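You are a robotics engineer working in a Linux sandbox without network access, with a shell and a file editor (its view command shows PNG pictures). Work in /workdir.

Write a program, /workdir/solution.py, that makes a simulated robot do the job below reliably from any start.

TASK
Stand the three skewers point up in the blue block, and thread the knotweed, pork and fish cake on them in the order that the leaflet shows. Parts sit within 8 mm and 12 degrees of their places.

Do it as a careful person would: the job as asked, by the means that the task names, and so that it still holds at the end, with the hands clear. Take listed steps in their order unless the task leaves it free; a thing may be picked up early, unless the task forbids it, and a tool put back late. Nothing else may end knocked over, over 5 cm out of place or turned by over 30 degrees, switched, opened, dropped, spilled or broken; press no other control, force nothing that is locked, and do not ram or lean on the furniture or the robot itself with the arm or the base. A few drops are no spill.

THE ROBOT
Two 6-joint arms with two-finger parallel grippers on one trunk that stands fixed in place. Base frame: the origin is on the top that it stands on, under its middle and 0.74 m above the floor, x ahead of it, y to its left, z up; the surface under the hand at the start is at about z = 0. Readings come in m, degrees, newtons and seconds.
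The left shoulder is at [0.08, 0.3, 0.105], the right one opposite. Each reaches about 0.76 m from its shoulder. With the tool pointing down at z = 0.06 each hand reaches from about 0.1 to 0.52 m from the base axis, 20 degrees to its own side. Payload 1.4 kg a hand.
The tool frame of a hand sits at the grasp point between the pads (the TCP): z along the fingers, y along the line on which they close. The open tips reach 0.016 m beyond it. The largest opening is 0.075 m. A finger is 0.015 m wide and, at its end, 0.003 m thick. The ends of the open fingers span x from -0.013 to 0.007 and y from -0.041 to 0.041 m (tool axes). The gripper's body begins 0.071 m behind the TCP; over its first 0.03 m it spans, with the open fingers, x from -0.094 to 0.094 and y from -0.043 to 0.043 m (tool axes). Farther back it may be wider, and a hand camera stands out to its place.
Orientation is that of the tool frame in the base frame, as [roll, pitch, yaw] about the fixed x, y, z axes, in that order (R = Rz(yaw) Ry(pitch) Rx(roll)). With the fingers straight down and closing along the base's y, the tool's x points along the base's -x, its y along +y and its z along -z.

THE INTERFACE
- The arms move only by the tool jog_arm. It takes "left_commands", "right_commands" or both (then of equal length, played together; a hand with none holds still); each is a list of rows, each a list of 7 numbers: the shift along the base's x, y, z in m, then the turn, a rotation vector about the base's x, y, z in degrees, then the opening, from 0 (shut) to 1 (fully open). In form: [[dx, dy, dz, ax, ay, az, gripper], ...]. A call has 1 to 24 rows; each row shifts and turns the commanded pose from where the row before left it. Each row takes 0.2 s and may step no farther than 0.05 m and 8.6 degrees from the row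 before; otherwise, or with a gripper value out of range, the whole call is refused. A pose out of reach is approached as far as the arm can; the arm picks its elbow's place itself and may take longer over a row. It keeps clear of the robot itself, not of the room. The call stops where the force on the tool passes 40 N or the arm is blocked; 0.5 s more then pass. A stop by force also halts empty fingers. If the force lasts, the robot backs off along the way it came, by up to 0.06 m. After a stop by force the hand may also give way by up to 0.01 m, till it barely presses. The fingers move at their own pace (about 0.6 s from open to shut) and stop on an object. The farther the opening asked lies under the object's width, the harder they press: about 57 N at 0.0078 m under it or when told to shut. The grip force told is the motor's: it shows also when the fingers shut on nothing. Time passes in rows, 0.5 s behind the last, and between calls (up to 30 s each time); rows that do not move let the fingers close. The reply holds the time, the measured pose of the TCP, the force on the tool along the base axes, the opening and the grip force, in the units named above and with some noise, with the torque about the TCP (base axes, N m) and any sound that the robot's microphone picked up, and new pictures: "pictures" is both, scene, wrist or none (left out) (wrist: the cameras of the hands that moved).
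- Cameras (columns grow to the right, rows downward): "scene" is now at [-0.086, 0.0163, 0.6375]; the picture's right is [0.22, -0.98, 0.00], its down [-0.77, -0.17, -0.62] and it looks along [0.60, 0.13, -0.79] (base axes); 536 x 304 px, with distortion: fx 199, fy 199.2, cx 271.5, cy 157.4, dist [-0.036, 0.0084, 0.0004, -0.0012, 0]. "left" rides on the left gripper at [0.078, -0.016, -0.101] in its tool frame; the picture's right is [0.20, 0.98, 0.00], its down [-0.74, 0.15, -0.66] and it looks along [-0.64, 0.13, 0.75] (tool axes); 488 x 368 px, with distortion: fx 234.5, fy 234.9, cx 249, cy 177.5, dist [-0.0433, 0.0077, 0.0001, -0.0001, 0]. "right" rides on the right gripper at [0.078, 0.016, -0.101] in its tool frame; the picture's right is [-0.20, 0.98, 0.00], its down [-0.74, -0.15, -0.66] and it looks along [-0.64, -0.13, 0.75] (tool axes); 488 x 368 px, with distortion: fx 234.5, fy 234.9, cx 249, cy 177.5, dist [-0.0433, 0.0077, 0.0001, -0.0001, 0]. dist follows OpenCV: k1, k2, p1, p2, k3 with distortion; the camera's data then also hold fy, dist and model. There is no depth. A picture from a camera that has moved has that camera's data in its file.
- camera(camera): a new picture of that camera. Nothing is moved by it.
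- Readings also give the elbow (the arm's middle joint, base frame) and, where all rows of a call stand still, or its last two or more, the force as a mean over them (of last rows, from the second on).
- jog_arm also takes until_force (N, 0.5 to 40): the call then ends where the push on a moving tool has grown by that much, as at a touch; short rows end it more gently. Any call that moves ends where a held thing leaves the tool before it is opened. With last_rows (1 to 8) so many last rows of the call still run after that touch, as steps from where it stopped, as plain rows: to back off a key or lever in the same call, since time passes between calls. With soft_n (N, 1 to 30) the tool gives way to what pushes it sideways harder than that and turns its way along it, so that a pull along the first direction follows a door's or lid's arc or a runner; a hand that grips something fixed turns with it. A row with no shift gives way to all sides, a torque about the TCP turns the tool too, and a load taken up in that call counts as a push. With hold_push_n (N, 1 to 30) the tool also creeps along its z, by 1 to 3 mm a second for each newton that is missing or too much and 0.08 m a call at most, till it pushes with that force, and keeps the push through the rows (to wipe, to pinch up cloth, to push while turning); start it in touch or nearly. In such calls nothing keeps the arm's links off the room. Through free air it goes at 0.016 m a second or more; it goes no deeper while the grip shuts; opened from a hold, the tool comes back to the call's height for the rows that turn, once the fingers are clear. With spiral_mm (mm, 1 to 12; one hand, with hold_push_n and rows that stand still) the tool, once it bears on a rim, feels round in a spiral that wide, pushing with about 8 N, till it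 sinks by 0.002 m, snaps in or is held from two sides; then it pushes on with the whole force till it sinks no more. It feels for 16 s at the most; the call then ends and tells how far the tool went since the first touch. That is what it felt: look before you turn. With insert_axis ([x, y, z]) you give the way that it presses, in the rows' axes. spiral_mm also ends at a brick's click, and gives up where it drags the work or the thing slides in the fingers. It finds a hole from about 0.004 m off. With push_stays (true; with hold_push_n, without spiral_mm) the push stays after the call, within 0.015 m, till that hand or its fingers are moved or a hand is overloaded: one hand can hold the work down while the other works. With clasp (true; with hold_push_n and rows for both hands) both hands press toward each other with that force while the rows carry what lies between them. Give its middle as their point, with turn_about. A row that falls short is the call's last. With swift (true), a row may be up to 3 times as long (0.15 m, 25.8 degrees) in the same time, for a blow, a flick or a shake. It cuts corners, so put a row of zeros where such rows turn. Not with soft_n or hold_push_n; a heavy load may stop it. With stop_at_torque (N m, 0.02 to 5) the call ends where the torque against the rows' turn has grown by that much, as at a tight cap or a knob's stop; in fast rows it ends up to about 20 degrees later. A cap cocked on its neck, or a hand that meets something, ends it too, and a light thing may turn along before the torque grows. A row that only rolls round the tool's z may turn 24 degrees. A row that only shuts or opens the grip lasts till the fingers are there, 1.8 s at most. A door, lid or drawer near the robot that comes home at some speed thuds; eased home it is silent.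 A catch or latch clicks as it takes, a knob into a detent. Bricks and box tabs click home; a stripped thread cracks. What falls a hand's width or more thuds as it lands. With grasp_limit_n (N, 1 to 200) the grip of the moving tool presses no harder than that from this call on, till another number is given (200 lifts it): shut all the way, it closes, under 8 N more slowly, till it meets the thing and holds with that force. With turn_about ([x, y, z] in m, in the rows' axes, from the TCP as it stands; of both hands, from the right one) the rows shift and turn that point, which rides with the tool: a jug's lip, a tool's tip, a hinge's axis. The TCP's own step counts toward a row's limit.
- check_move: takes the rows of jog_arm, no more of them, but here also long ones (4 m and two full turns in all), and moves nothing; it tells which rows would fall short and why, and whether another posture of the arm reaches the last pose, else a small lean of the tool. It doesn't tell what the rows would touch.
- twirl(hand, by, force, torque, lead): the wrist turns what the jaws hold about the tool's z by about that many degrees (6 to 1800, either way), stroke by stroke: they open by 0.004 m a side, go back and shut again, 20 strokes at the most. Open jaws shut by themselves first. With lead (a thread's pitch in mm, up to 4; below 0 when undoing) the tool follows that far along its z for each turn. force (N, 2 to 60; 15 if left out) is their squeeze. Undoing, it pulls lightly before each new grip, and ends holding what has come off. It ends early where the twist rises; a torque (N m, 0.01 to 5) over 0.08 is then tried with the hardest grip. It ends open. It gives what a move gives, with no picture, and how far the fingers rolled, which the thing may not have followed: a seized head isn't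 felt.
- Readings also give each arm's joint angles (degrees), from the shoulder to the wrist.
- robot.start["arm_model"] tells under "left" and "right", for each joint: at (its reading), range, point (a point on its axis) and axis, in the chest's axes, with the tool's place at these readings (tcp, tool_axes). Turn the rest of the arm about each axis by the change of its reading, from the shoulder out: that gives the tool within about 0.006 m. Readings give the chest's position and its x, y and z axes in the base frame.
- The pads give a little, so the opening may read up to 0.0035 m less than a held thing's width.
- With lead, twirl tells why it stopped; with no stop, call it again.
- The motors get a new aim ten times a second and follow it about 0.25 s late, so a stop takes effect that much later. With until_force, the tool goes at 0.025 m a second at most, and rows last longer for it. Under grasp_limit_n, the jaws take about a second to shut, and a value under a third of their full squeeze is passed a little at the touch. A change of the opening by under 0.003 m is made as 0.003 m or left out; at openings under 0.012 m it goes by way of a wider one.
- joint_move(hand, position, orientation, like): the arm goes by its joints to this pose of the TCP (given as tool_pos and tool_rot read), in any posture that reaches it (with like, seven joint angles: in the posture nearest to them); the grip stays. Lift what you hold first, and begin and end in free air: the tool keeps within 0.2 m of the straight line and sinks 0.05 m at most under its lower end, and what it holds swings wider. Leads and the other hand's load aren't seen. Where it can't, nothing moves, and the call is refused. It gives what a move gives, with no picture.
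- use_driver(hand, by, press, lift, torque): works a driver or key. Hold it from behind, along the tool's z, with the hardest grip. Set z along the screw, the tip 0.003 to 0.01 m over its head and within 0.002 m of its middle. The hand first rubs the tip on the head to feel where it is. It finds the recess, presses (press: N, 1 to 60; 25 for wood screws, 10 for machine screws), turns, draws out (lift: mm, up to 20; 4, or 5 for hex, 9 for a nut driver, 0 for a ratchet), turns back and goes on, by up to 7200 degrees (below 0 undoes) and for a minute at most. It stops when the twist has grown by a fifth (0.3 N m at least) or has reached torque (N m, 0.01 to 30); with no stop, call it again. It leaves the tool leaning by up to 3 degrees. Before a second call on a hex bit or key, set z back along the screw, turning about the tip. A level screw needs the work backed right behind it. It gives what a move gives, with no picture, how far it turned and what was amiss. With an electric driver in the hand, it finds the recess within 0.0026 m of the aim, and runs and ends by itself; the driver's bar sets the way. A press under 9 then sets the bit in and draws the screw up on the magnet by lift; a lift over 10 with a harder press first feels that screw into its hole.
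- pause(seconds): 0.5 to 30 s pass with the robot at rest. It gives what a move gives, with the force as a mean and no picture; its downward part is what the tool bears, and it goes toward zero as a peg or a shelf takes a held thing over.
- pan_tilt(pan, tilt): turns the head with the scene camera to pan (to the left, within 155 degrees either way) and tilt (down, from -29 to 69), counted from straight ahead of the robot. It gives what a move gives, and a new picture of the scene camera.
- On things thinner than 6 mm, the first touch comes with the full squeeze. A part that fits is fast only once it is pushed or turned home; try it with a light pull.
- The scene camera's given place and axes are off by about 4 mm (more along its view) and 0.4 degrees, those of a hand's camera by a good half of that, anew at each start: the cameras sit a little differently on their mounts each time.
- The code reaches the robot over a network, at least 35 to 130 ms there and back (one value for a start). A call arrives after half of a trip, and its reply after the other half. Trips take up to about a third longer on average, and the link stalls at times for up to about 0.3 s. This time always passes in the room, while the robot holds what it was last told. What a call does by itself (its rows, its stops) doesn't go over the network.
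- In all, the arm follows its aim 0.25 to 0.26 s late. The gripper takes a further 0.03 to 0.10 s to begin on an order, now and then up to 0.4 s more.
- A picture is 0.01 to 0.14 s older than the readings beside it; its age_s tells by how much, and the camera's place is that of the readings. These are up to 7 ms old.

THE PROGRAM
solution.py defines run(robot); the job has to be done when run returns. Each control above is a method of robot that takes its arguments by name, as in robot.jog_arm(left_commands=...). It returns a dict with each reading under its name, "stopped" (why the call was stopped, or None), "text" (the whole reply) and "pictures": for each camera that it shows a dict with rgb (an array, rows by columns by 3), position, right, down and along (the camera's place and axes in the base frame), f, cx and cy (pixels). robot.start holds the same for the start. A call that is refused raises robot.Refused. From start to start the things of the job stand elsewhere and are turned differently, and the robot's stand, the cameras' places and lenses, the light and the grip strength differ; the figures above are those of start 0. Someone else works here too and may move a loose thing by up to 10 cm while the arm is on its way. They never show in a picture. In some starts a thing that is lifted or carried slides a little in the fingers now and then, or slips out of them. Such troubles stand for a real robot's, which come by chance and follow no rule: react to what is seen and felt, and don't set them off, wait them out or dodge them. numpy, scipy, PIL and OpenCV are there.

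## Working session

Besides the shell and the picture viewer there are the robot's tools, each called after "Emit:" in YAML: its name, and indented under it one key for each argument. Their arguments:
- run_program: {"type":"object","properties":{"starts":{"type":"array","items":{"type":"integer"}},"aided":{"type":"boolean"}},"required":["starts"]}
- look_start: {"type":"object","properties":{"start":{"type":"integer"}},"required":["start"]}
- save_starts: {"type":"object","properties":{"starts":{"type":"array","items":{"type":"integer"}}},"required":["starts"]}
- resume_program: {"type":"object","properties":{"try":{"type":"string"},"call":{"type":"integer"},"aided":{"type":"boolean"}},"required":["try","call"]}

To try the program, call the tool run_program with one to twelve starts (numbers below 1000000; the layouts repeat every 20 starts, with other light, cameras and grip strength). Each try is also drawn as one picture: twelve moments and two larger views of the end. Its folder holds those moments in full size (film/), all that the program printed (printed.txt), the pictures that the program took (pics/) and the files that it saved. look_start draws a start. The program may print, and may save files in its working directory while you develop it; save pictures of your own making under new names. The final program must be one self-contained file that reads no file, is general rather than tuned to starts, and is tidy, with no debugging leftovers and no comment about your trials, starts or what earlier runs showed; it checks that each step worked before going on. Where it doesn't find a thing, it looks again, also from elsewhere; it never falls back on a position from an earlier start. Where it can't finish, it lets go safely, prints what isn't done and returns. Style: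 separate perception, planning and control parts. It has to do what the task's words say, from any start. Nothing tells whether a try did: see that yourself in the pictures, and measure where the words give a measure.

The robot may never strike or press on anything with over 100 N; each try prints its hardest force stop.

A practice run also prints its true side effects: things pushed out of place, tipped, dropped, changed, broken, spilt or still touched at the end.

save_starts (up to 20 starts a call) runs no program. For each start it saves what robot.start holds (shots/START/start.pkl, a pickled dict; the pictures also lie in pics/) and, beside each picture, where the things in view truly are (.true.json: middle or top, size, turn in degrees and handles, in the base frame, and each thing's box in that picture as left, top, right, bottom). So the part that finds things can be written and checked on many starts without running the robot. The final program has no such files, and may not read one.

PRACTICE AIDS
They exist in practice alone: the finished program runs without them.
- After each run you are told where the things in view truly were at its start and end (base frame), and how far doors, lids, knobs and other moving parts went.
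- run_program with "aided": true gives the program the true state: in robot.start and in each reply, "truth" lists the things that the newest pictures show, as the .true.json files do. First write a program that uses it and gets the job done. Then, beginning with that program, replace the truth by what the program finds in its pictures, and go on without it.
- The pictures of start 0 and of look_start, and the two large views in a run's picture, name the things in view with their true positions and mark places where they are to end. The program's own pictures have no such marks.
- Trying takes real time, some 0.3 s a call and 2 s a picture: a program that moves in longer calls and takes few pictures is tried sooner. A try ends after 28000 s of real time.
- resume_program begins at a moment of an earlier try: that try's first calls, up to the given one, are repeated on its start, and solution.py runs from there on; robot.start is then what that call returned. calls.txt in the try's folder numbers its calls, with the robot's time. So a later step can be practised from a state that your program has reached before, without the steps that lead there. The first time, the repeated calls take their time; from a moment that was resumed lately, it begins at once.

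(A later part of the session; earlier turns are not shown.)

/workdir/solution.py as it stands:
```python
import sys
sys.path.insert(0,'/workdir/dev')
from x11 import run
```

```bash
cd /workdir; cat dev/src/50_job.py
```

```text
class Job:
    """The steps of the job. Each checks its result and raises Setback if that is wrong."""

    ATTEMPTS = 8

    def __init__(self, robot):
        self.link = Link(robot)
        self.hands = {side: Hand(self.link, side) for side in SIDES}
        self.world = World(self.hands)
        self.scene, self.trays_checked, self.lost_at = None, False, np.zeros(3)

    # Travelling

    def travel(self, hand, pose):
        """Takes an arm to a pose by a free route, and checks that it has got there."""
        goal = hand.model.backward(pose)
        try:
            for _ in range(2):
                route = transit_space(self.world, hand).route(hand.q, goal, hand.margin)
                stopped = hand.follow(route, 0.025)
                if stopped:
                    raise Setback(f"the {hand.side} arm has stopped: {stopped}")
                if span(hand.q, goal) < 0.015:
                    return
            raise Setback(f"the {hand.side} arm does not get to its goal")
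        except Setback:
            hand.shunned.append(np.nan_to_num(goal))
            raise

    def take_post(self, hand, plan, *arguments):
        """Travels to the pose that a plan gives, and plans anew if the arm cannot get there."""
        for _ in range(2):
            with contextlib.suppress(Setback):
                return self.travel(hand, plan(self.world, hand, *arguments))
            self.check_grip(hand)
        return self.travel(hand, plan(self.world, hand, *arguments))

    def rest(self, *hands):
        for hand in sorted(hands, key=lambda hand: -hand.pose[2, 3]):
            if not hand.resting:
                self.take_post(hand, plan_rest)
                hand.resting = True

    def advance(self, hand, poses):
        """Travels to the first of some poses, with the other arm clear of all of them."""
        other = self.world.other(hand)
        if is_in_the_way(other, hand, poses):
            self.rest(other)
        self.travel(hand, poses[0])

    # Looking

    def shoot(self, hand):
        reply = self.link.call("camera", camera=hand.side)
        return self.world.picture(hand.side, reply["pictures"][hand.side])

    def look(self, hand, touching=False):
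        """A picture that has been taken into the survey. An arm that touches is bent by that."""
        picture = self.shoot(hand)
        picture.jitter = JITTER * (8 if touching else 1)
        astray = self.world.track(picture)
        self.world.survey.settle()
        if astray:
            raise Setback(f"the {astray[0]} is not where it was")
        return picture

    def aim(self, hand, plan, *arguments):
        """Takes an empty hand's camera to a viewpoint, the fingers wide out of its sight."""
        if hand.jaws < FULL_OPENING:
            hand.set_jaws(FULL_OPENING)
        self.take_post(hand, plan, *arguments)

    def view(self, points, distance, direction, earlier=(), side=None):
        """A picture of some points, from another place than the earlier ones."""
        eye = points.mean(0) - distance * unit(direction)
        hand = self.hands[side or ("left" if eye[1] > 0 else "right")]
        self.rest(self.world.other(hand))
        self.aim(hand, plan_view, points, distance, direction, [picture.eye for picture in earlier])
        return self.look(hand)

    def view_from_both_sides(self, points, across):
        """Two pictures that look down at a slant, with and against a level direction."""
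        first = self.view(points, 0.24, across - 0.7 * UP)
        return [first, self.view(points, 0.24, -across - 0.7 * UP, [first])]

    def sweep(self):
        """Pictures of the whole table, twice over, beginning where a thing was last lost."""
        spots = np.stack(grid([0.15, 0.33], np.linspace(-0.5, 0.5, 7), [0]), -1)
        spots = spots[np.argsort(length(spots - self.lost_at))]
        for direction, spot in itertools.product(((0.25, 0, -1), (-0.3, 0.5, -1)), spots):
            with contextlib.suppress(Setback):
                yield self.view(spot + disc(0.09), 0.27, direction)

    # Taking stock

    def overview(self):
        """Finds the large things with the head's camera; tells whether a box had moved."""
        world = self.world
        for pan, tilt in ((0, 55), (20, 50), (-20, 60)):
            reply = self.link.call("pan_tilt", pan=pan, tilt=tilt)
            self.scene = world.picture("scene", reply["pictures"]["scene"])
            with contextlib.suppress(Setback):
                world.find_card(self.scene)
                moved = [world.find_box(self.scene, kind) for kind in BOXES]
                world.track(self.scene)
                return any(moved)
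        raise Setback("the leaflet, the block and the holder are not all in sight")

    def calibrate(self, hand, count):
        """Looks at block and holder from postures that differ much, to learn the arm's errors."""
        self.rest(self.world.other(hand))
        used, misfits = [], 0
        while len(used) < count:
            self.aim(hand, plan_novel_view, used)
            if self.world.track(self.shoot(hand)):
                hand.shunned.append(hand.q)
                misfits += 1
            else:
                used.append(hand.q)
            if misfits > 1:
                raise Setback("the block or the holder is not where it was")
            if len(used) > 1:
                hand.margin = MARGIN

    def read_order(self):
        world, pictures = self.world, []
        for side in SIDES[::-1] * 2:
            facing = -(world.card @ CARD_FACE)[:3, 2]
            pictures.append(self.view(drawn_rings(world.card), 0.25, facing, pictures, side))
            order = world.read_card(pictures[-1])
            if order:
                runs_left = world.carrier("block")[1, 0] > 0
                world.stacks = [Stack(wanted) for wanted in (order[::-1] if runs_left else order)]
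                return
        raise Setback("the leaflet could not be read")

    def scan_trays(self):
        """Finds the trays, and the rings in and around them."""
        world = self.world
        for kind in HEAP_KINDS:
            known = [place_of(world.trays[kind])] if kind in world.trays else []
            middle = world.trays[kind][:3, 3] if known else find_heap(self.scene, kind)
            pictures = []
            for shift in (0.02, -0.02):
                pictures.append(self.view(middle + disc(0.07) + (shift, 0, 0), 0.27, (0.25, 0, -1)))
                world.note_rings(pictures[-1])
                near = [ring.local[:3, 3] for ring in world.loose(*RING_SIZE)
                        if length(ring.local[:3, 3] - middle) < 0.13]
                middle = np.mean(near, 0) if len(near) > 2 else middle
            world.trays[kind] = find_tray(pictures, known + [(*middle[:2], np.pi / 2)])
        self.trays_checked = True

    def take_stock(self):
        """After a setback: draws the arms back and finds again what may have moved."""
        self.trays_checked = False
        for hand in self.hands.values():
            self.check_grip(hand)
        self.rest(*self.hands.values())
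        if self.overview():
            for hand in self.hands.values():
                if not self.world.held(hand):
                    self.calibrate(hand, 1)

    # Taking and carrying

    def holding(self):
        return next((hand for hand in self.hands.values() if self.world.held(hand)), None)

    def strike_off(self, thing):
        """Takes a thing out of the books until it is seen again."""
        self.lost_at = self.world.pose(thing)[:3, 3]
        self.world.things.remove(thing)

    def check_grip(self, hand):
        thing = self.world.held(hand)
        if thing and not hand.has_hold(thing.kind):
            self.strike_off(thing)

    def insist_on_grip(self, hand):
        self.check_grip(hand)
        if not self.world.held(hand):
            raise Setback("the fingers have lost their load")

    def approach(self, pick):
        """Brings the open hand over a thing and looks at it."""
        goal = self.world.pose(pick.thing) @ pick.grasp
        pick.hand.set_jaws(pick.opening)
        self.advance(pick.hand, np.array([shifted(goal, UP * pick.lift), goal]))
        return self.look(pick.hand)

    @contextlib.contextmanager
    def grasping(self, pick, goal):
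        """Goes down and grips a thing; lifts it afterward."""
        hand, thing = pick.hand, pick.thing
        hand.settle(shifted(goal, UP * (pick.lift - 0.012)))
        with hand.returning_to(shifted(goal, UP * pick.lift)):
            hand.slide(goal, 0.008)
            hand.settle(goal, PAD, 0.001, 2)
            if length(apply(hand.pose, PAD) - apply(goal, PAD)) > 0.0045:
                raise Setback(f"the fingers do not get down to the {thing.kind}")
            hand.grip(thing.kind)
            if not hand.has_hold(thing.kind):
                hand.set_jaws(pick.opening)
                self.strike_off(thing)
                raise Setback(f"the fingers have missed the {thing.kind}")
            thing.seat = seated(thing.kind, inverse(hand.pose) @ self.world.pose(thing))
            thing.on, thing.local, thing.source = hand.side, thing.seat, hand.pose
            yield
        self.insist_on_grip(hand)

    def put_back(self, hand):
        """Sets a ring down in a tray, or a skewer where it was taken."""
        thing = self.world.held(hand)
        goal = thing.source if thing.kind == "skewer" else plan_set_down(self.world, hand)
        above = shifted(goal, UP * RING_LIFT)
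        self.advance(hand, np.array([above, goal]))
        hand.settle(shifted(goal, 0.015 * UP))
        with hand.returning_to(above):
            hand.slide(shifted(goal, 0.001 * UP), 0.005, until_force=8)
            hand.set_jaws(hand.opening + RING_RELEASE)
            self.strike_off(thing)

    def bring(self, hand, poses, points):
        """Carries a thing to the first of some poses, and posts the other hand to watch there."""
        self.advance(hand, poses)
        self.aim(self.world.other(hand), plan_watch, poses[1:], points)

    def look_at_work(self, hand, touching=False):
        """Sees with both cameras how a thing sits in the fingers; gives the pictures."""
        self.insist_on_grip(hand)
        thing = self.world.held(hand)
        pictures, seat = [self.look(hand, touching), self.look(self.world.other(hand))], thing.seat
        if self.world.note_held(pictures, hand) < POOR_MATCH:
            raise Setback(f"the {thing.kind} is not to be seen in the fingers")
        if length(twist_between(seat, thing.seat)[:3]) > 10 * DEG:
            raise Setback(f"the {thing.kind} has turned in the fingers")
        return pictures

    # The skewers

    def find_skewer(self):
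        """Looks for a missing skewer in the slots, and then all over the table."""
        world = self.world
        for box in filter(world.free_slots, BOXES):
            corners = np.stack(grid([-0.06, 0.06], [0], [0.04, 0.15]), -1)
            pose = world.carrier(box)
            pictures = self.view_from_both_sides(apply(pose, corners), pose[:3, 1])
            if any(world.note_planted(pictures, box, in_slot(box, slot)[0])
                   for slot in world.free_slots(box)):
                return
        for picture in self.sweep():
            skewer = world.lying_skewer(picture)
            if skewer:
                ends = apply(skewer.local, skewer.extent()[0])
                across = np.cross(skewer.local[:3, 2], UP)
                if world.note_lying([picture, *self.view_from_both_sides(ends, across)], skewer):
                    return
        raise Setback("a skewer is missing")

    def fetch_skewer(self):
        world = self.world
        pick = plan_skewer_pick(world)
        hand, skewer, picture = pick.hand, pick.thing, self.approach(pick)
        home = upright(skewer) if skewer.on == "holder" else None
        if home is not None and world.note_standing([picture], skewer) < GOOD_MATCH:
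            self.strike_off(skewer)
            raise Setback("a skewer is not where it was")
        with self.grasping(pick, world.pose(skewer) @ pick.grasp):
            if home is not None:
                self.draw_out(hand, home)
        return hand

    def draw_out(self, hand, home):
        """Rights a gripped skewer in its slot, and draws it out without the holder."""
        world, skewer = self.world, self.world.held(hand)
        righted = world.carrier("holder") @ home @ inverse(skewer.seat)
        hand.slide(shifted(righted, 0.003 * UP))
        before = world.holder_match(self.shoot(hand))
        hand.slide(shifted(righted, 0.026 * UP), 0.004)
        risen = world.holder_match(self.shoot(hand)) < 0.55 * before
        world.survey.loosen("holder", [0.002, 0.002, 1.5 * DEG])
        if risen:
            hand.slide(righted, 0.003)
            hand.set_jaws(SKEWER_OPENING)
            skewer.on, skewer.local = "holder", home
            raise Setback("the holder comes up with the skewer")

    def plant(self, hand, plan):
        """Stands the held skewer in a slot."""
        world, skewer = self.world, self.world.held(hand)
        full = BOX_SIZE[plan.box][2] - SLOT_FLOOR[plan.box]

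        def mouth():
            return shifted(world.carrier(plan.box) @ plan.local, UP * full)

        def tool_at(height, twist=0):
            return shifted(mouth(), UP * height) @ on_table(0, 0, twist) @ inverse(skewer.local)

        def foot():
            return apply(inverse(mouth()), world.pose(skewer)[:3, 3])

        def align(twist):
            world.note_twist(self.look_at_work(hand), skewer)
            for height in (0.008, 0.004, 0.004, 0.004, 0.004):
                hand.settle(tool_at(height, twist), skewer.local[:3, 3], 0.0004)
                self.look_at_work(hand)
                if length(foot()[:2]) < 0.0007 and foot()[2] < 0.006:
                    break

        def depth_reached():
            world.survey.loosen(plan.box, [0.0005, 0.0005, 0.3 * DEG])
            self.look_at_work(hand, touching=True)
            return -foot()[2]

        def sink():
            depth = -foot()[2]
            for stage in (0.008, 0.017, full + 0.001):
                if depth < stage - 0.003:
                    hand.slide(shifted(hand.pose, UP * (depth - stage)), 0.003)
                    depth = depth_reached()
                if depth < stage - 0.006:
                    break
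            if depth < CAUGHT and length(foot()[:2]) < 0.0018:
                hand.feel_for_hole()
                depth = depth_reached()
            return depth

        self.bring(hand, np.array([tool_at(height) for height in (0.025, 0.01, -full)]),
                   apply(mouth(), np.outer([0.002, 0.015, 0.03, 0.06], UP)))
        for twist in (0, 0, 4, -4, 7, -7):
            align(twist * DEG)
            with hand.returning_to(tool_at(0.012)):
                if sink() >= CAUGHT:
                    hand.set_jaws(SKEWER_OPENING)
                    self.strike_off(skewer)
                    break
        else:
            raise Setback("the skewer does not go into its slot")
        hand.slide(shifted(hand.pose, UP * (plan.local[2, 3] + OVER_POINT - hand.pose[2, 3])))
        pictures = [self.look(eye) for eye in self.hands.values()]
        if not world.note_planted(pictures, plan.box, plan.local):
            raise Setback("the skewer does not stand in its slot")

    def stand_skewer(self):
        world = self.world
        if world.lacks_skewer() and not self.holding():
            self.find_skewer()
        if world.free_slots("block"):
            hand = self.holding() or self.fetch_skewer()
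            plan = self.plan_or_put_back(hand, plan_planting, BOXES)
            self.plant(hand, plan)
            if plan.box != "block":
                raise Setback("the skewer needs another grip")

    def plan_or_put_back(self, hand, plan, *arguments):
        try:
            return plan(self.world, hand, *arguments)
        except Setback:
            self.put_back(hand)
            raise

    # The rings

    def find_ring(self, kind):
        """Makes sure that a loose ring of a kind is known, if need be by a search."""
        if not self.trays_checked:
            self.scan_trays()
        pictures = self.sweep()
        while not self.world.supply(kind):
            picture = next(pictures, None)
            if picture is None:
                raise Setback(f"a piece of {kind} is missing")
            self.world.note_rings(picture)

    def fetch_ring(self, stack, kind):
        world = self.world
        self.find_ring(kind)
        for _ in range(4):
            pick = plan_ring_pick(world, stack, kind)
            ring, planned = pick.thing, pick.thing.local
            world.note_rings(self.approach(pick))
            if ring not in world.loose(kind):
                break
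            goal = adjust_ring_pick(world, pick, planned)
            if goal is not None:
                with self.grasping(pick, goal):
                    return pick.hand
        raise Setback(f"the {kind} is not as it was")

    def holds_next_ring(self, stack):
        """Takes a close look whether a ring that was let go or lost is on its stack."""
        points = apply(self.world.pose(stack.skewer), disc(0.015) + UP * (stack.top() + 0.011))
        pictures = self.view_from_both_sides(points, self.world.carrier("block")[:3, 1])
        stack.unsure = False
        return self.world.note_threaded(pictures, stack, 0.4)

    def thread_ring(self, stack):
        world, kind = self.world, stack.wanted[len(stack.rings)]
        if stack.unsure and not self.holding() and self.holds_next_ring(stack):
            return
        hand = self.holding() or self.fetch_ring(stack, kind)
        ring, radius = world.held(hand), RING_SIZE[kind][0]
        way = self.plan_or_put_back(hand, plan_held_threading, stack)

        def tool_at(local, above=0.0):
            held = frame(ring.seat[:3, :3], ring.local[:3, 3])
            return shifted(world.pose(stack.skewer) @ local @ inverse(held), UP * above)

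        def middle():
            return apply(inverse(world.pose(stack.skewer)), world.pose(ring)[:3, 3])

        points = np.vstack([way.over[:3, 3] + disc(radius)[::2] - 0.008 * UP,
                            np.outer(SKEWER_LENGTH - np.array([0, 0.005, 0.015, 0.025]), UP)])
        stack.unsure = True
        self.bring(hand, np.array([tool_at(way.over, 0.012), tool_at(way.over), tool_at(way.down)]),
                   apply(world.pose(stack.skewer), points))
        hand.slide(tool_at(way.over))
        for allowed in (0.0013, 0.0013, 0.0015, 0.0018, 0.0022, 0.0025):
            if world.note_standing(self.look_at_work(hand), stack.skewer) < POOR_MATCH:
                raise Setback("the skewer is not to be seen")
            if length(middle()[:2]) < allowed:
                break
            hand.settle(tool_at(way.over), ring.local[:3, 3])
        else:
            raise Setback(f"the {kind} does not come to rest over the point")
        with hand.returning_to(tool_at(way.over, 0.012)):
            hand.slide(tool_at(way.down), 0.004)
            self.look_at_work(hand)
            if length(middle()[:2]) > 0.007 or middle()[2] > SKEWER_LENGTH - 0.005:
                raise Setback(f"the {kind} has missed the point")
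            hand.set_jaws(2 * radius + RING_RELEASE)
            self.strike_off(ring)
        pictures = [self.look(eye) for eye in self.hands.values()]
        if not world.note_threaded(pictures, stack, 0.4) and not self.holds_next_ring(stack):
            raise Setback(f"the {kind} is not on its stack")

    # The whole job

    def attempt(self, step, *arguments):
        """Tries a step until it works, each time with other postures than those that failed."""
        for hand in self.hands.values():
            hand.shunned.clear()
        for attempt in range(self.ATTEMPTS):
            try:
                if attempt:
                    self.take_stock()
                return step(*arguments)
            except Setback as setback:
                print(f"Setback: {setback}.")
                for hand in self.hands.values():
                    hand.shunned += [] if hand.resting else [hand.q]
        raise Setback("a step has failed too often")

    def carry_out(self):
        world, hands = self.world, self.hands.values()
        self.overview()
        world.things = [Thing("skewer", "holder", in_slot("holder", i)[0]) for i in range(SKEWERS)]
        self.attempt(self.take_stock)
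        for hand in hands:
            self.attempt(self.calibrate, hand, 6)
        self.attempt(self.read_order)
        self.attempt(self.scan_trays)
        while world.free_slots("block"):
            self.attempt(self.stand_skewer)
        for _, stack in itertools.product(range(LAYERS), world.stacks):
            self.attempt(self.thread_ring, stack)
        self.attempt(self.rest, *hands)

    def give_up(self):
        """Sets down what is held, draws back and tells what is left to do."""
        world, hand = self.world, self.holding()
        with contextlib.suppress(Setback):
            if hand and world.held(hand).kind == "skewer":
                self.plant(hand, plan_planting(world, hand, ["holder"]))
        with contextlib.suppress(Setback):
            if self.holding():
                self.put_back(hand)
        with contextlib.suppress(Setback):
            if world.things:
                self.rest(*self.hands.values())
        missing = [kind for stack in world.stacks for kind in stack.wanted[len(stack.rings):]]
        print(f"Not done: {len(world.free_slots('block'))} skewers are not in the block; not threaded:",
              ", ".join(missing) if world.stacks else "all")


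def run(robot):
    job = Job(robot)
    try:
        job.carry_out()
        print("Done.")
    except Setback as setback:
        print(f"Giving up: {setback}.")
        job.give_up()
```

```bash
cd /workdir; cat dev/ed.py; cat dev/build.py; cat dev/src/00_head.py dev/src/05_body.py
```

```text
import glob
def sub(old,new,cnt=1):
    hits=[f for f in sorted(glob.glob('/workdir/dev/src/*.py')) if old in open(f).read()]
    assert len(hits)==1 and (open(hits[0]).read().count(old)==cnt),(hits,old[:70])
    s=open(hits[0]).read();open(hits[0],'w').write(s.replace(old,new))
def fn(name,new,cls=None):
    """replace a function or method by name"""
    import ast
    for f in sorted(glob.glob('/workdir/dev/src/*.py')):
        s=open(f).read();t=ast.parse(s)
        body=t.body if cls is None else next((n.body for n in t.body if isinstance(n,ast.ClassDef) and n.name==cls),[])
        for n in body:
            if isinstance(n,(ast.FunctionDef,ast.ClassDef)) and n.name==name:
                L=s.split('\n');a=min([n.lineno]+[d.lineno for d in n.decorator_list])-1;b=n.end_lineno
                if not new:
                    while b<len(L)-1 and not L[b].strip(): b+=1
                L[a:b]=new.strip('\n').split('\n') if new else []
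                open(f,'w').write('\n'.join(L));return
    raise KeyError(name)
import glob,sys
s='\n\n'.join(open(f).read().rstrip('\n')+'\n' for f in sorted(glob.glob('/workdir/dev/src/*.py')))
open('/workdir/dev/sol.py','w').write(s)
if len(sys.argv)>1: open('/workdir/solution.py','w').write(s)
"""Stand three skewers in the blue block and thread the food on them as the leaflet shows.

The file has four parts: the arms' geometry, perception, planning and control. Lengths are
in metres, angles in radians unless a name says otherwise, and poses are 4 x 4 matrices in
the base frame. A twist is a turn about a pose's own origin followed by a shift, base axes.
"""
import contextlib
import functools
import heapq
import itertools
from dataclasses import dataclass, field

import cv2
import numpy as np
from scipy.spatial.transform import Rotation

SIDES = ("left", "right")
OUTWARD = {"left": 1.0, "right": -1.0}
UP = np.array([0.0, 0.0, 1.0])
DEG = np.pi / 180

# The things of the job
BOX_SIZE = {"block": (0.2, 0.072, 0.04), "holder": (0.16, 0.05, 0.026)}
SLOT_PITCH = {"block": 0.062, "holder": 0.05}
SLOT_FLOOR = {"block": 0.009, "holder": 0.006}
SKEWER_LENGTH, SKEWER_RADIUS = 0.15, 0.002
PADDLE = (0.01, 0.004, 0.028)
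RING_SIZE = {"knotweed": (0.009, 0.024), "pork": (0.0135, 0.022), "fish cake": (0.0115, 0.022)}
HOLE_RADIUS = 0.0042
TRAY_SIZE = (0.2, 0.17, 0.018)
FLOOR = 0.001

# The leaflet, from the middle of its foot: three blue drawings, and the finished stacks
CARD_SIZE, CARD_LEAN = (0.42, 0.31), 30 * DEG
DRAWN_BLOCK = np.array([(0, 0), (0.081, -0.011), (0.091, -0.001), (0.091, 0.015), (0.011, 0.026),
                        (0, 0.016)])
BLUE_PATCHES = (DRAWN_BLOCK + (-0.1975, 0.189), DRAWN_BLOCK + (0.0045, 0.049),
                np.array([(0.105, 0.0535), (0.197, 0.0535), (0.197, 0.0865), (0.105, 0.0865)]))
DRAWN_STACKS = np.array([(0.0248, 0.0696, 0), (0.05, 0.0666, 0), (0.0748, 0.0634, 0)])
DRAWN_RING_STEP = np.array([0, 0.0097, 0])
DRAWN_HUES = {"knotweed": 39, "pork": -32, "fish cake": 12}
SKEWERS, LAYERS = 3, 4

# The hand, in tool axes: rows of (z, x of the far edge, thickness) outline a finger
FULL_OPENING = 0.075
FINGER = np.array([(0.016, -0.007, 0.003), (0.0, -0.022, 0.006), (-0.02, -0.04, 0.012),
                   (-0.038, -0.06, 0.019), (-0.05, -0.095, 0.024), (-0.075, -0.095, 0.025)])
FINGER_FRONT = 0.006
PAD = np.array([-0.003, 0, 0.008])


class Setback(Exception):
    """A step did not work out."""


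# =========================================================================================
# Geometry
# =========================================================================================

def unit(v):
    v = np.asarray(v, float)
    return v / np.maximum(np.linalg.norm(v, axis=-1, keepdims=True), 1e-12)


def length(v):
    return np.linalg.norm(v, axis=-1)


def ramp(x, low, high):
    return np.clip((x - low) / (high - low), 0, 1)


def wrap(angle, period=2 * np.pi):
    return (angle + period / 2) % period - period / 2


def turn(vector):
    """Rotation matrices of rotation vectors."""
    vector = np.asarray(vector, float)
    return Rotation.from_rotvec(vector.reshape(-1, 3)).as_matrix().reshape(*vector.shape, 3)


def frame(rotation=np.eye(3), origin=(0, 0, 0)):
    rotation, origin = np.asarray(rotation, float), np.asarray(origin, float)
    pose = np.zeros(np.broadcast_shapes(rotation.shape[:-2], origin.shape[:-1]) + (4, 4))
    pose[..., :3, :3], pose[..., :3, 3], pose[..., 3, 3] = rotation, origin, 1
    return pose


def inverse(pose):
    back = np.swapaxes(pose[..., :3, :3], -1, -2)
    return frame(back, -(back @ pose[..., :3, 3:])[..., 0])


def apply(pose, points):
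    """Points (n, 3) or one point, carried by one pose or by many."""
    points = np.asarray(points, float)
    if points.ndim == 1:
        return pose[..., :3, :3] @ points + pose[..., :3, 3]
    return points @ np.swapaxes(pose[..., :3, :3], -1, -2) + pose[..., None, :3, 3]


def nudged(pose, twist):
    twist = np.asarray(twist, float)
    return frame(turn(twist[..., :3]) @ pose[..., :3, :3], pose[..., :3, 3] + twist[..., 3:])


def shifted(pose, shift):
    return frame(pose[..., :3, :3], pose[..., :3, 3] + shift)


def twist_between(start, end):
    spin = Rotation.from_matrix(end[:3, :3] @ start[:3, :3].T).as_rotvec()
    return np.r_[spin, end[:3, 3] - start[:3, 3]]


def straight(start, end, step=0.005):
    """Poses along the straight way between two poses, with both ends."""
    twist = twist_between(start, end)
    count = int(max(length(twist[3:]), 0.15 * length(twist[:3])) / step) + 2
    return nudged(start, np.linspace(0, 1, count)[:, None] * twist)


def on_table(x, y, yaw):
    return frame(turn(np.multiply.outer(yaw, UP)), np.stack(np.broadcast_arrays(x, y, 0.0), -1))


def place_of(pose):
    """The x, y and yaw of a pose on the table."""
    return np.r_[pose[:2, 3], heading(pose[:3, 0])]


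def heading(vector):
    return np.arctan2(vector[..., 1], vector[..., 0])


def along(axis, origin):
    """A pose whose z is the given axis."""
    z = unit(axis)
    x = unit(np.cross(np.eye(3)[np.argmin(np.abs(z))], z))
    return frame(np.c_[x, np.cross(z, x), z], origin)


def tool_pose(origin, azimuth, tilt, roll=0.0):
    """Fingers tilted from straight down toward an azimuth, the camera under them."""
    return frame(turn(np.multiply.outer(azimuth, UP)) @ turn(np.multiply.outer(tilt, [0, -1, 0]))
                 @ np.diag([-1.0, 1, -1]) @ turn(np.multiply.outer(roll, UP)), origin)


def grid(*axes):
    """All combinations of the values, as one flat array for each axis."""
    return [a.ravel() for a in np.meshgrid(*axes, indexing="ij")]


class Chain:
    """The nominal kinematics of one arm, for one posture or many at a time."""

    JOINTS = [0, 1, 3, 4, 5, 6]
    MASSES = np.array([1.4, 1.0, 0.45, 0.4, 0.7])

    def __init__(self, model, chest):
        self.limits = np.radians(model["range"])[self.JOINTS]
        self.zero = np.radians(model["at"])[self.JOINTS]
        self.points = np.array(model["point"])[self.JOINTS] + chest
        self.axes = unit(np.array(model["axis"])[self.JOINTS])
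        rotation = Rotation.from_matrix(np.transpose(model["tool_axes"])).as_matrix()
        self.tool = frame(rotation, np.add(model["tcp"], chest))
        square = np.r_[self.zero[:4], np.pi / 2, self.zero[5]]
        self.tool, self.points, self.axes = self.forward(square)
        self.zero = square
        reach = (self.points[4] - self.points[5]) @ self.axes[5]
        self.wrist = self.points[5] + reach * self.axes[5]

    def forward(self, q):
        """The tool's pose, and a point on each joint's axis with that axis."""
        turns = turn((np.asarray(q) - self.zero)[..., None] * self.axes)
        link, points, axes = frame(origin=np.zeros(turns.shape[:-3] + (3,))), [], []
        for i, (point, axis) in enumerate(zip(self.points, self.axes)):
            points.append(apply(link, point))
            axes.append(link[..., :3, :3] @ axis)
            link = link @ frame(turns[..., i, :, :], point - turns[..., i, :, :] @ point)
        return link @ self.tool, np.stack(points, -2), np.stack(axes, -2)

    def backward(self, pose):
        """The elbow-up joint angles for a pose; NaN where it is out of reach."""
        motion = pose @ inverse(self.tool)
        wrist = apply(motion, self.wrist) - self.points[0]
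        swing = wrap(heading(wrist) - heading(self.wrist - self.points[0]))
        back = turn(np.multiply.outer(-swing, UP))
        pitch_axis, yaw_axis = self.axes[1], self.axes[4]
        basis = np.c_[pitch_axis, yaw_axis, np.cross(pitch_axis, yaw_axis)]
        m = basis.T @ back @ motion[..., :3, :3] @ basis
        pitch = np.arctan2(-m[..., 1, 2], m[..., 2, 2])
        yaw = np.arcsin(np.clip(m[..., 0, 2], -1, 1))
        roll = np.arctan2(-m[..., 0, 1], m[..., 0, 0]) * np.sign(basis[:, 2] @ self.axes[5])

        def planar(v):
            return v @ np.cross(pitch_axis, UP) - 1j * (v @ UP)

        upper, fore = planar(np.diff(self.points[1:4], axis=0))
        goal = (planar((back @ wrist[..., None])[..., 0] + self.points[0] - self.points[1])
                - planar(self.wrist - self.points[3]) * np.exp(1j * pitch))
        cosine = (abs(goal) ** 2 - abs(upper) ** 2 - abs(fore) ** 2) / (2 * abs(upper * fore))
        bend = np.arccos(np.clip(cosine, -1, 1)) - np.angle(fore / upper)
        lift = np.angle(goal / (upper + fore * np.exp(1j * bend)))
        q = self.zero + np.stack([swing * self.axes[0, 2], lift, bend,
                                  wrap(pitch - lift - bend), yaw, roll], -1)
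        usable = (abs(cosine) < 0.98) & (length(wrist[..., :2]) > 0.07)
        return np.where(usable[..., None], q, np.nan)

    def weight_torques(self, q):
        tool, points, axes = self.forward(q)
        centres = np.stack([points[..., 1:3, :].mean(-2), points[..., 2:4, :].mean(-2),
                            points[..., 3, :], points[..., 4, :],
                            apply(tool, [-0.044, 0, -0.09])], -2)
        borne = self.MASSES * (np.arange(1, 6) >= np.arange(6)[:, None])
        moments = borne @ centres - borne.sum(1)[:, None] * points
        return (axes * np.cross(moments, -9.81 * UP)).sum(-1)


class ArmModel:
    """Where an arm truly is for given readings.

    The errors are those of the base's pose, of each joint's zero, of its sag under the
    arm's weight and of its play, and that of the camera's mount.
    """

    BASE, ZERO, SAG, PLAY, MOUNT = (slice(6 * i, 6 * i + 6) for i in range(5))
    USUAL = np.r_[np.zeros(12), np.radians([0, 0.04, 0.04, 0.5, 1.2, 0]),
                  np.radians([-0.09, 0, 0, 0, 0, 0]), np.zeros(6)]
    SPREAD = np.r_[np.radians([1, 1, 0.3]), [0.015] * 3, np.radians([1, 1.2, 1.5, 3, 2, 2]),
                   np.radians([0.001, 0.05, 0.07, 0.4, 1.2, 0.01]),
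                   np.radians([0.04, 0.02, 0.02, 0.02, 0.03, 0.05]),
                   np.radians([0.25] * 3), [0.002] * 3]

    def __init__(self, chain):
        self.chain = chain
        self.errors = self.USUAL.copy()

    def base(self):
        foot = frame(origin=self.chain.points[0])
        return nudged(foot, self.errors[self.BASE]) @ inverse(foot)

    def bend(self, q, play):
        e = self.errors
        return e[self.ZERO] + e[self.SAG] * self.chain.weight_torques(q) + e[self.PLAY] * play

    def forward(self, q, play=0.0):
        """The true pose of the tool, and true points and directions of the joints' axes."""
        tool, points, axes = self.chain.forward(q + self.bend(q, play))
        base = self.base()
        return base @ tool, apply(base, points), axes @ base[:3, :3].T

    def backward(self, pose, play=0.0):
        """The joint readings at which the tool truly is at a pose."""
        q = self.chain.backward(inverse(self.base()) @ pose)
        return q - self.bend(np.nan_to_num(q - self.errors[self.ZERO]), play)

    def room(self, q):
        """How far a posture is from the nearest joint limit."""
        low, high = self.chain.limits.T
        return np.nan_to_num(np.minimum(q - low, high - q).min(-1), nan=-np.pi)

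    def lens(self, given):
        """The camera's true pose in the tool frame."""
        return nudged(given, self.errors[self.MOUNT])

    def camera(self, q, play, given):
        """The camera's true pose, and the twist that each error gives it."""
        tool, points, axes = self.forward(q, play)
        pose = tool @ self.lens(given)
        eye = pose[:3, 3]
        joints = np.r_[axes.T, np.cross(axes, eye - points).T]
        base = np.eye(6)
        base[3:, :3] = np.cross(np.eye(3), eye - points[0]).T
        return pose, np.hstack([base, joints, joints * self.chain.weight_torques(q),
                                joints * play, np.kron(np.eye(2), tool[:3, :3])])
def filled(low, high, radius):
    """Spheres (x, y, z, radius) that fill a box."""
    rows = [np.linspace(a + radius, b - radius, int(max(b - a - radius, 0) / (1.4 * radius)) + 1)
            if b - a > 2.4 * radius else [(a + b) / 2] for a, b in zip(low, high)]
    return np.stack(grid(*rows, [radius]), -1)


def rod(start, end, radius, count):
    """Spheres along one line or many."""
    shares = np.linspace(0, 1, count)[:, None]
    centres = np.multiply(1 - shares, np.expand_dims(start, -2)) + shares * np.expand_dims(end, -2)
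    return np.concatenate([centres, np.full(centres.shape[:-1] + (1,), radius)], -1)


def carried(pose, spheres):
    centres = apply(pose, spheres[:, :3])
    return np.concatenate([centres, np.broadcast_to(spheres[:, 3:], centres[..., :1].shape)], -1)


@functools.lru_cache(maxsize=64)
def hand_spheres(side, opening):
    """The fingers, the gripper's body and the camera, in tool axes."""
    finger, z = [], FINGER[0, 0]
    while z > FINGER[-1, 0] + 0.02:
        thickness = np.interp(-z, -FINGER[:, 0], FINGER[:, 2])
        radius = max(0.6 * thickness, 0.002)
        far = np.interp(radius - z, -FINGER[:, 0], FINGER[:, 1])
        finger.append(filled((far, opening / 2, z - 2 * radius),
                             (FINGER_FRONT, opening / 2 + 2 * radius, z), radius))
        z -= 1.4 * radius
    finger = np.vstack(finger)
    camera = (0.084, -0.016 * OUTWARD[side], -0.107)
    root = filled((-0.095, opening / 2 + 0.008, -0.072), (0.006, opening / 2 + 0.028, -0.05), 0.01)
    finger = np.vstack([finger, root])
    return np.vstack([finger, finger * [1, -1, 1, 1],
                      filled((-0.095, -0.047, -0.095), (0.004, 0.047, -0.063), 0.015),
                      rod((-0.044, 0, -0.1), (-0.044, 0, -0.18), 0.032, 5),
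                      rod((0, 0, -0.107), camera, 0.007, 8), rod(camera, camera, 0.02, 1)])


def link_spheres(points):
    """The upper arm, forearm and wrist, from the points on the joints' axes."""
    shoulder, elbow, pitch, yaw = (points[..., i, :] for i in range(1, 5))
    bracket = elbow + 0.055 * unit(np.cross(np.cross(pitch - elbow, UP), pitch - elbow))
    return np.concatenate([rod((shoulder + elbow) / 2, elbow, 0.045, 4),
                           rod(bracket, pitch, 0.045, 7), rod(pitch, yaw, 0.04, 3)], -2)
```

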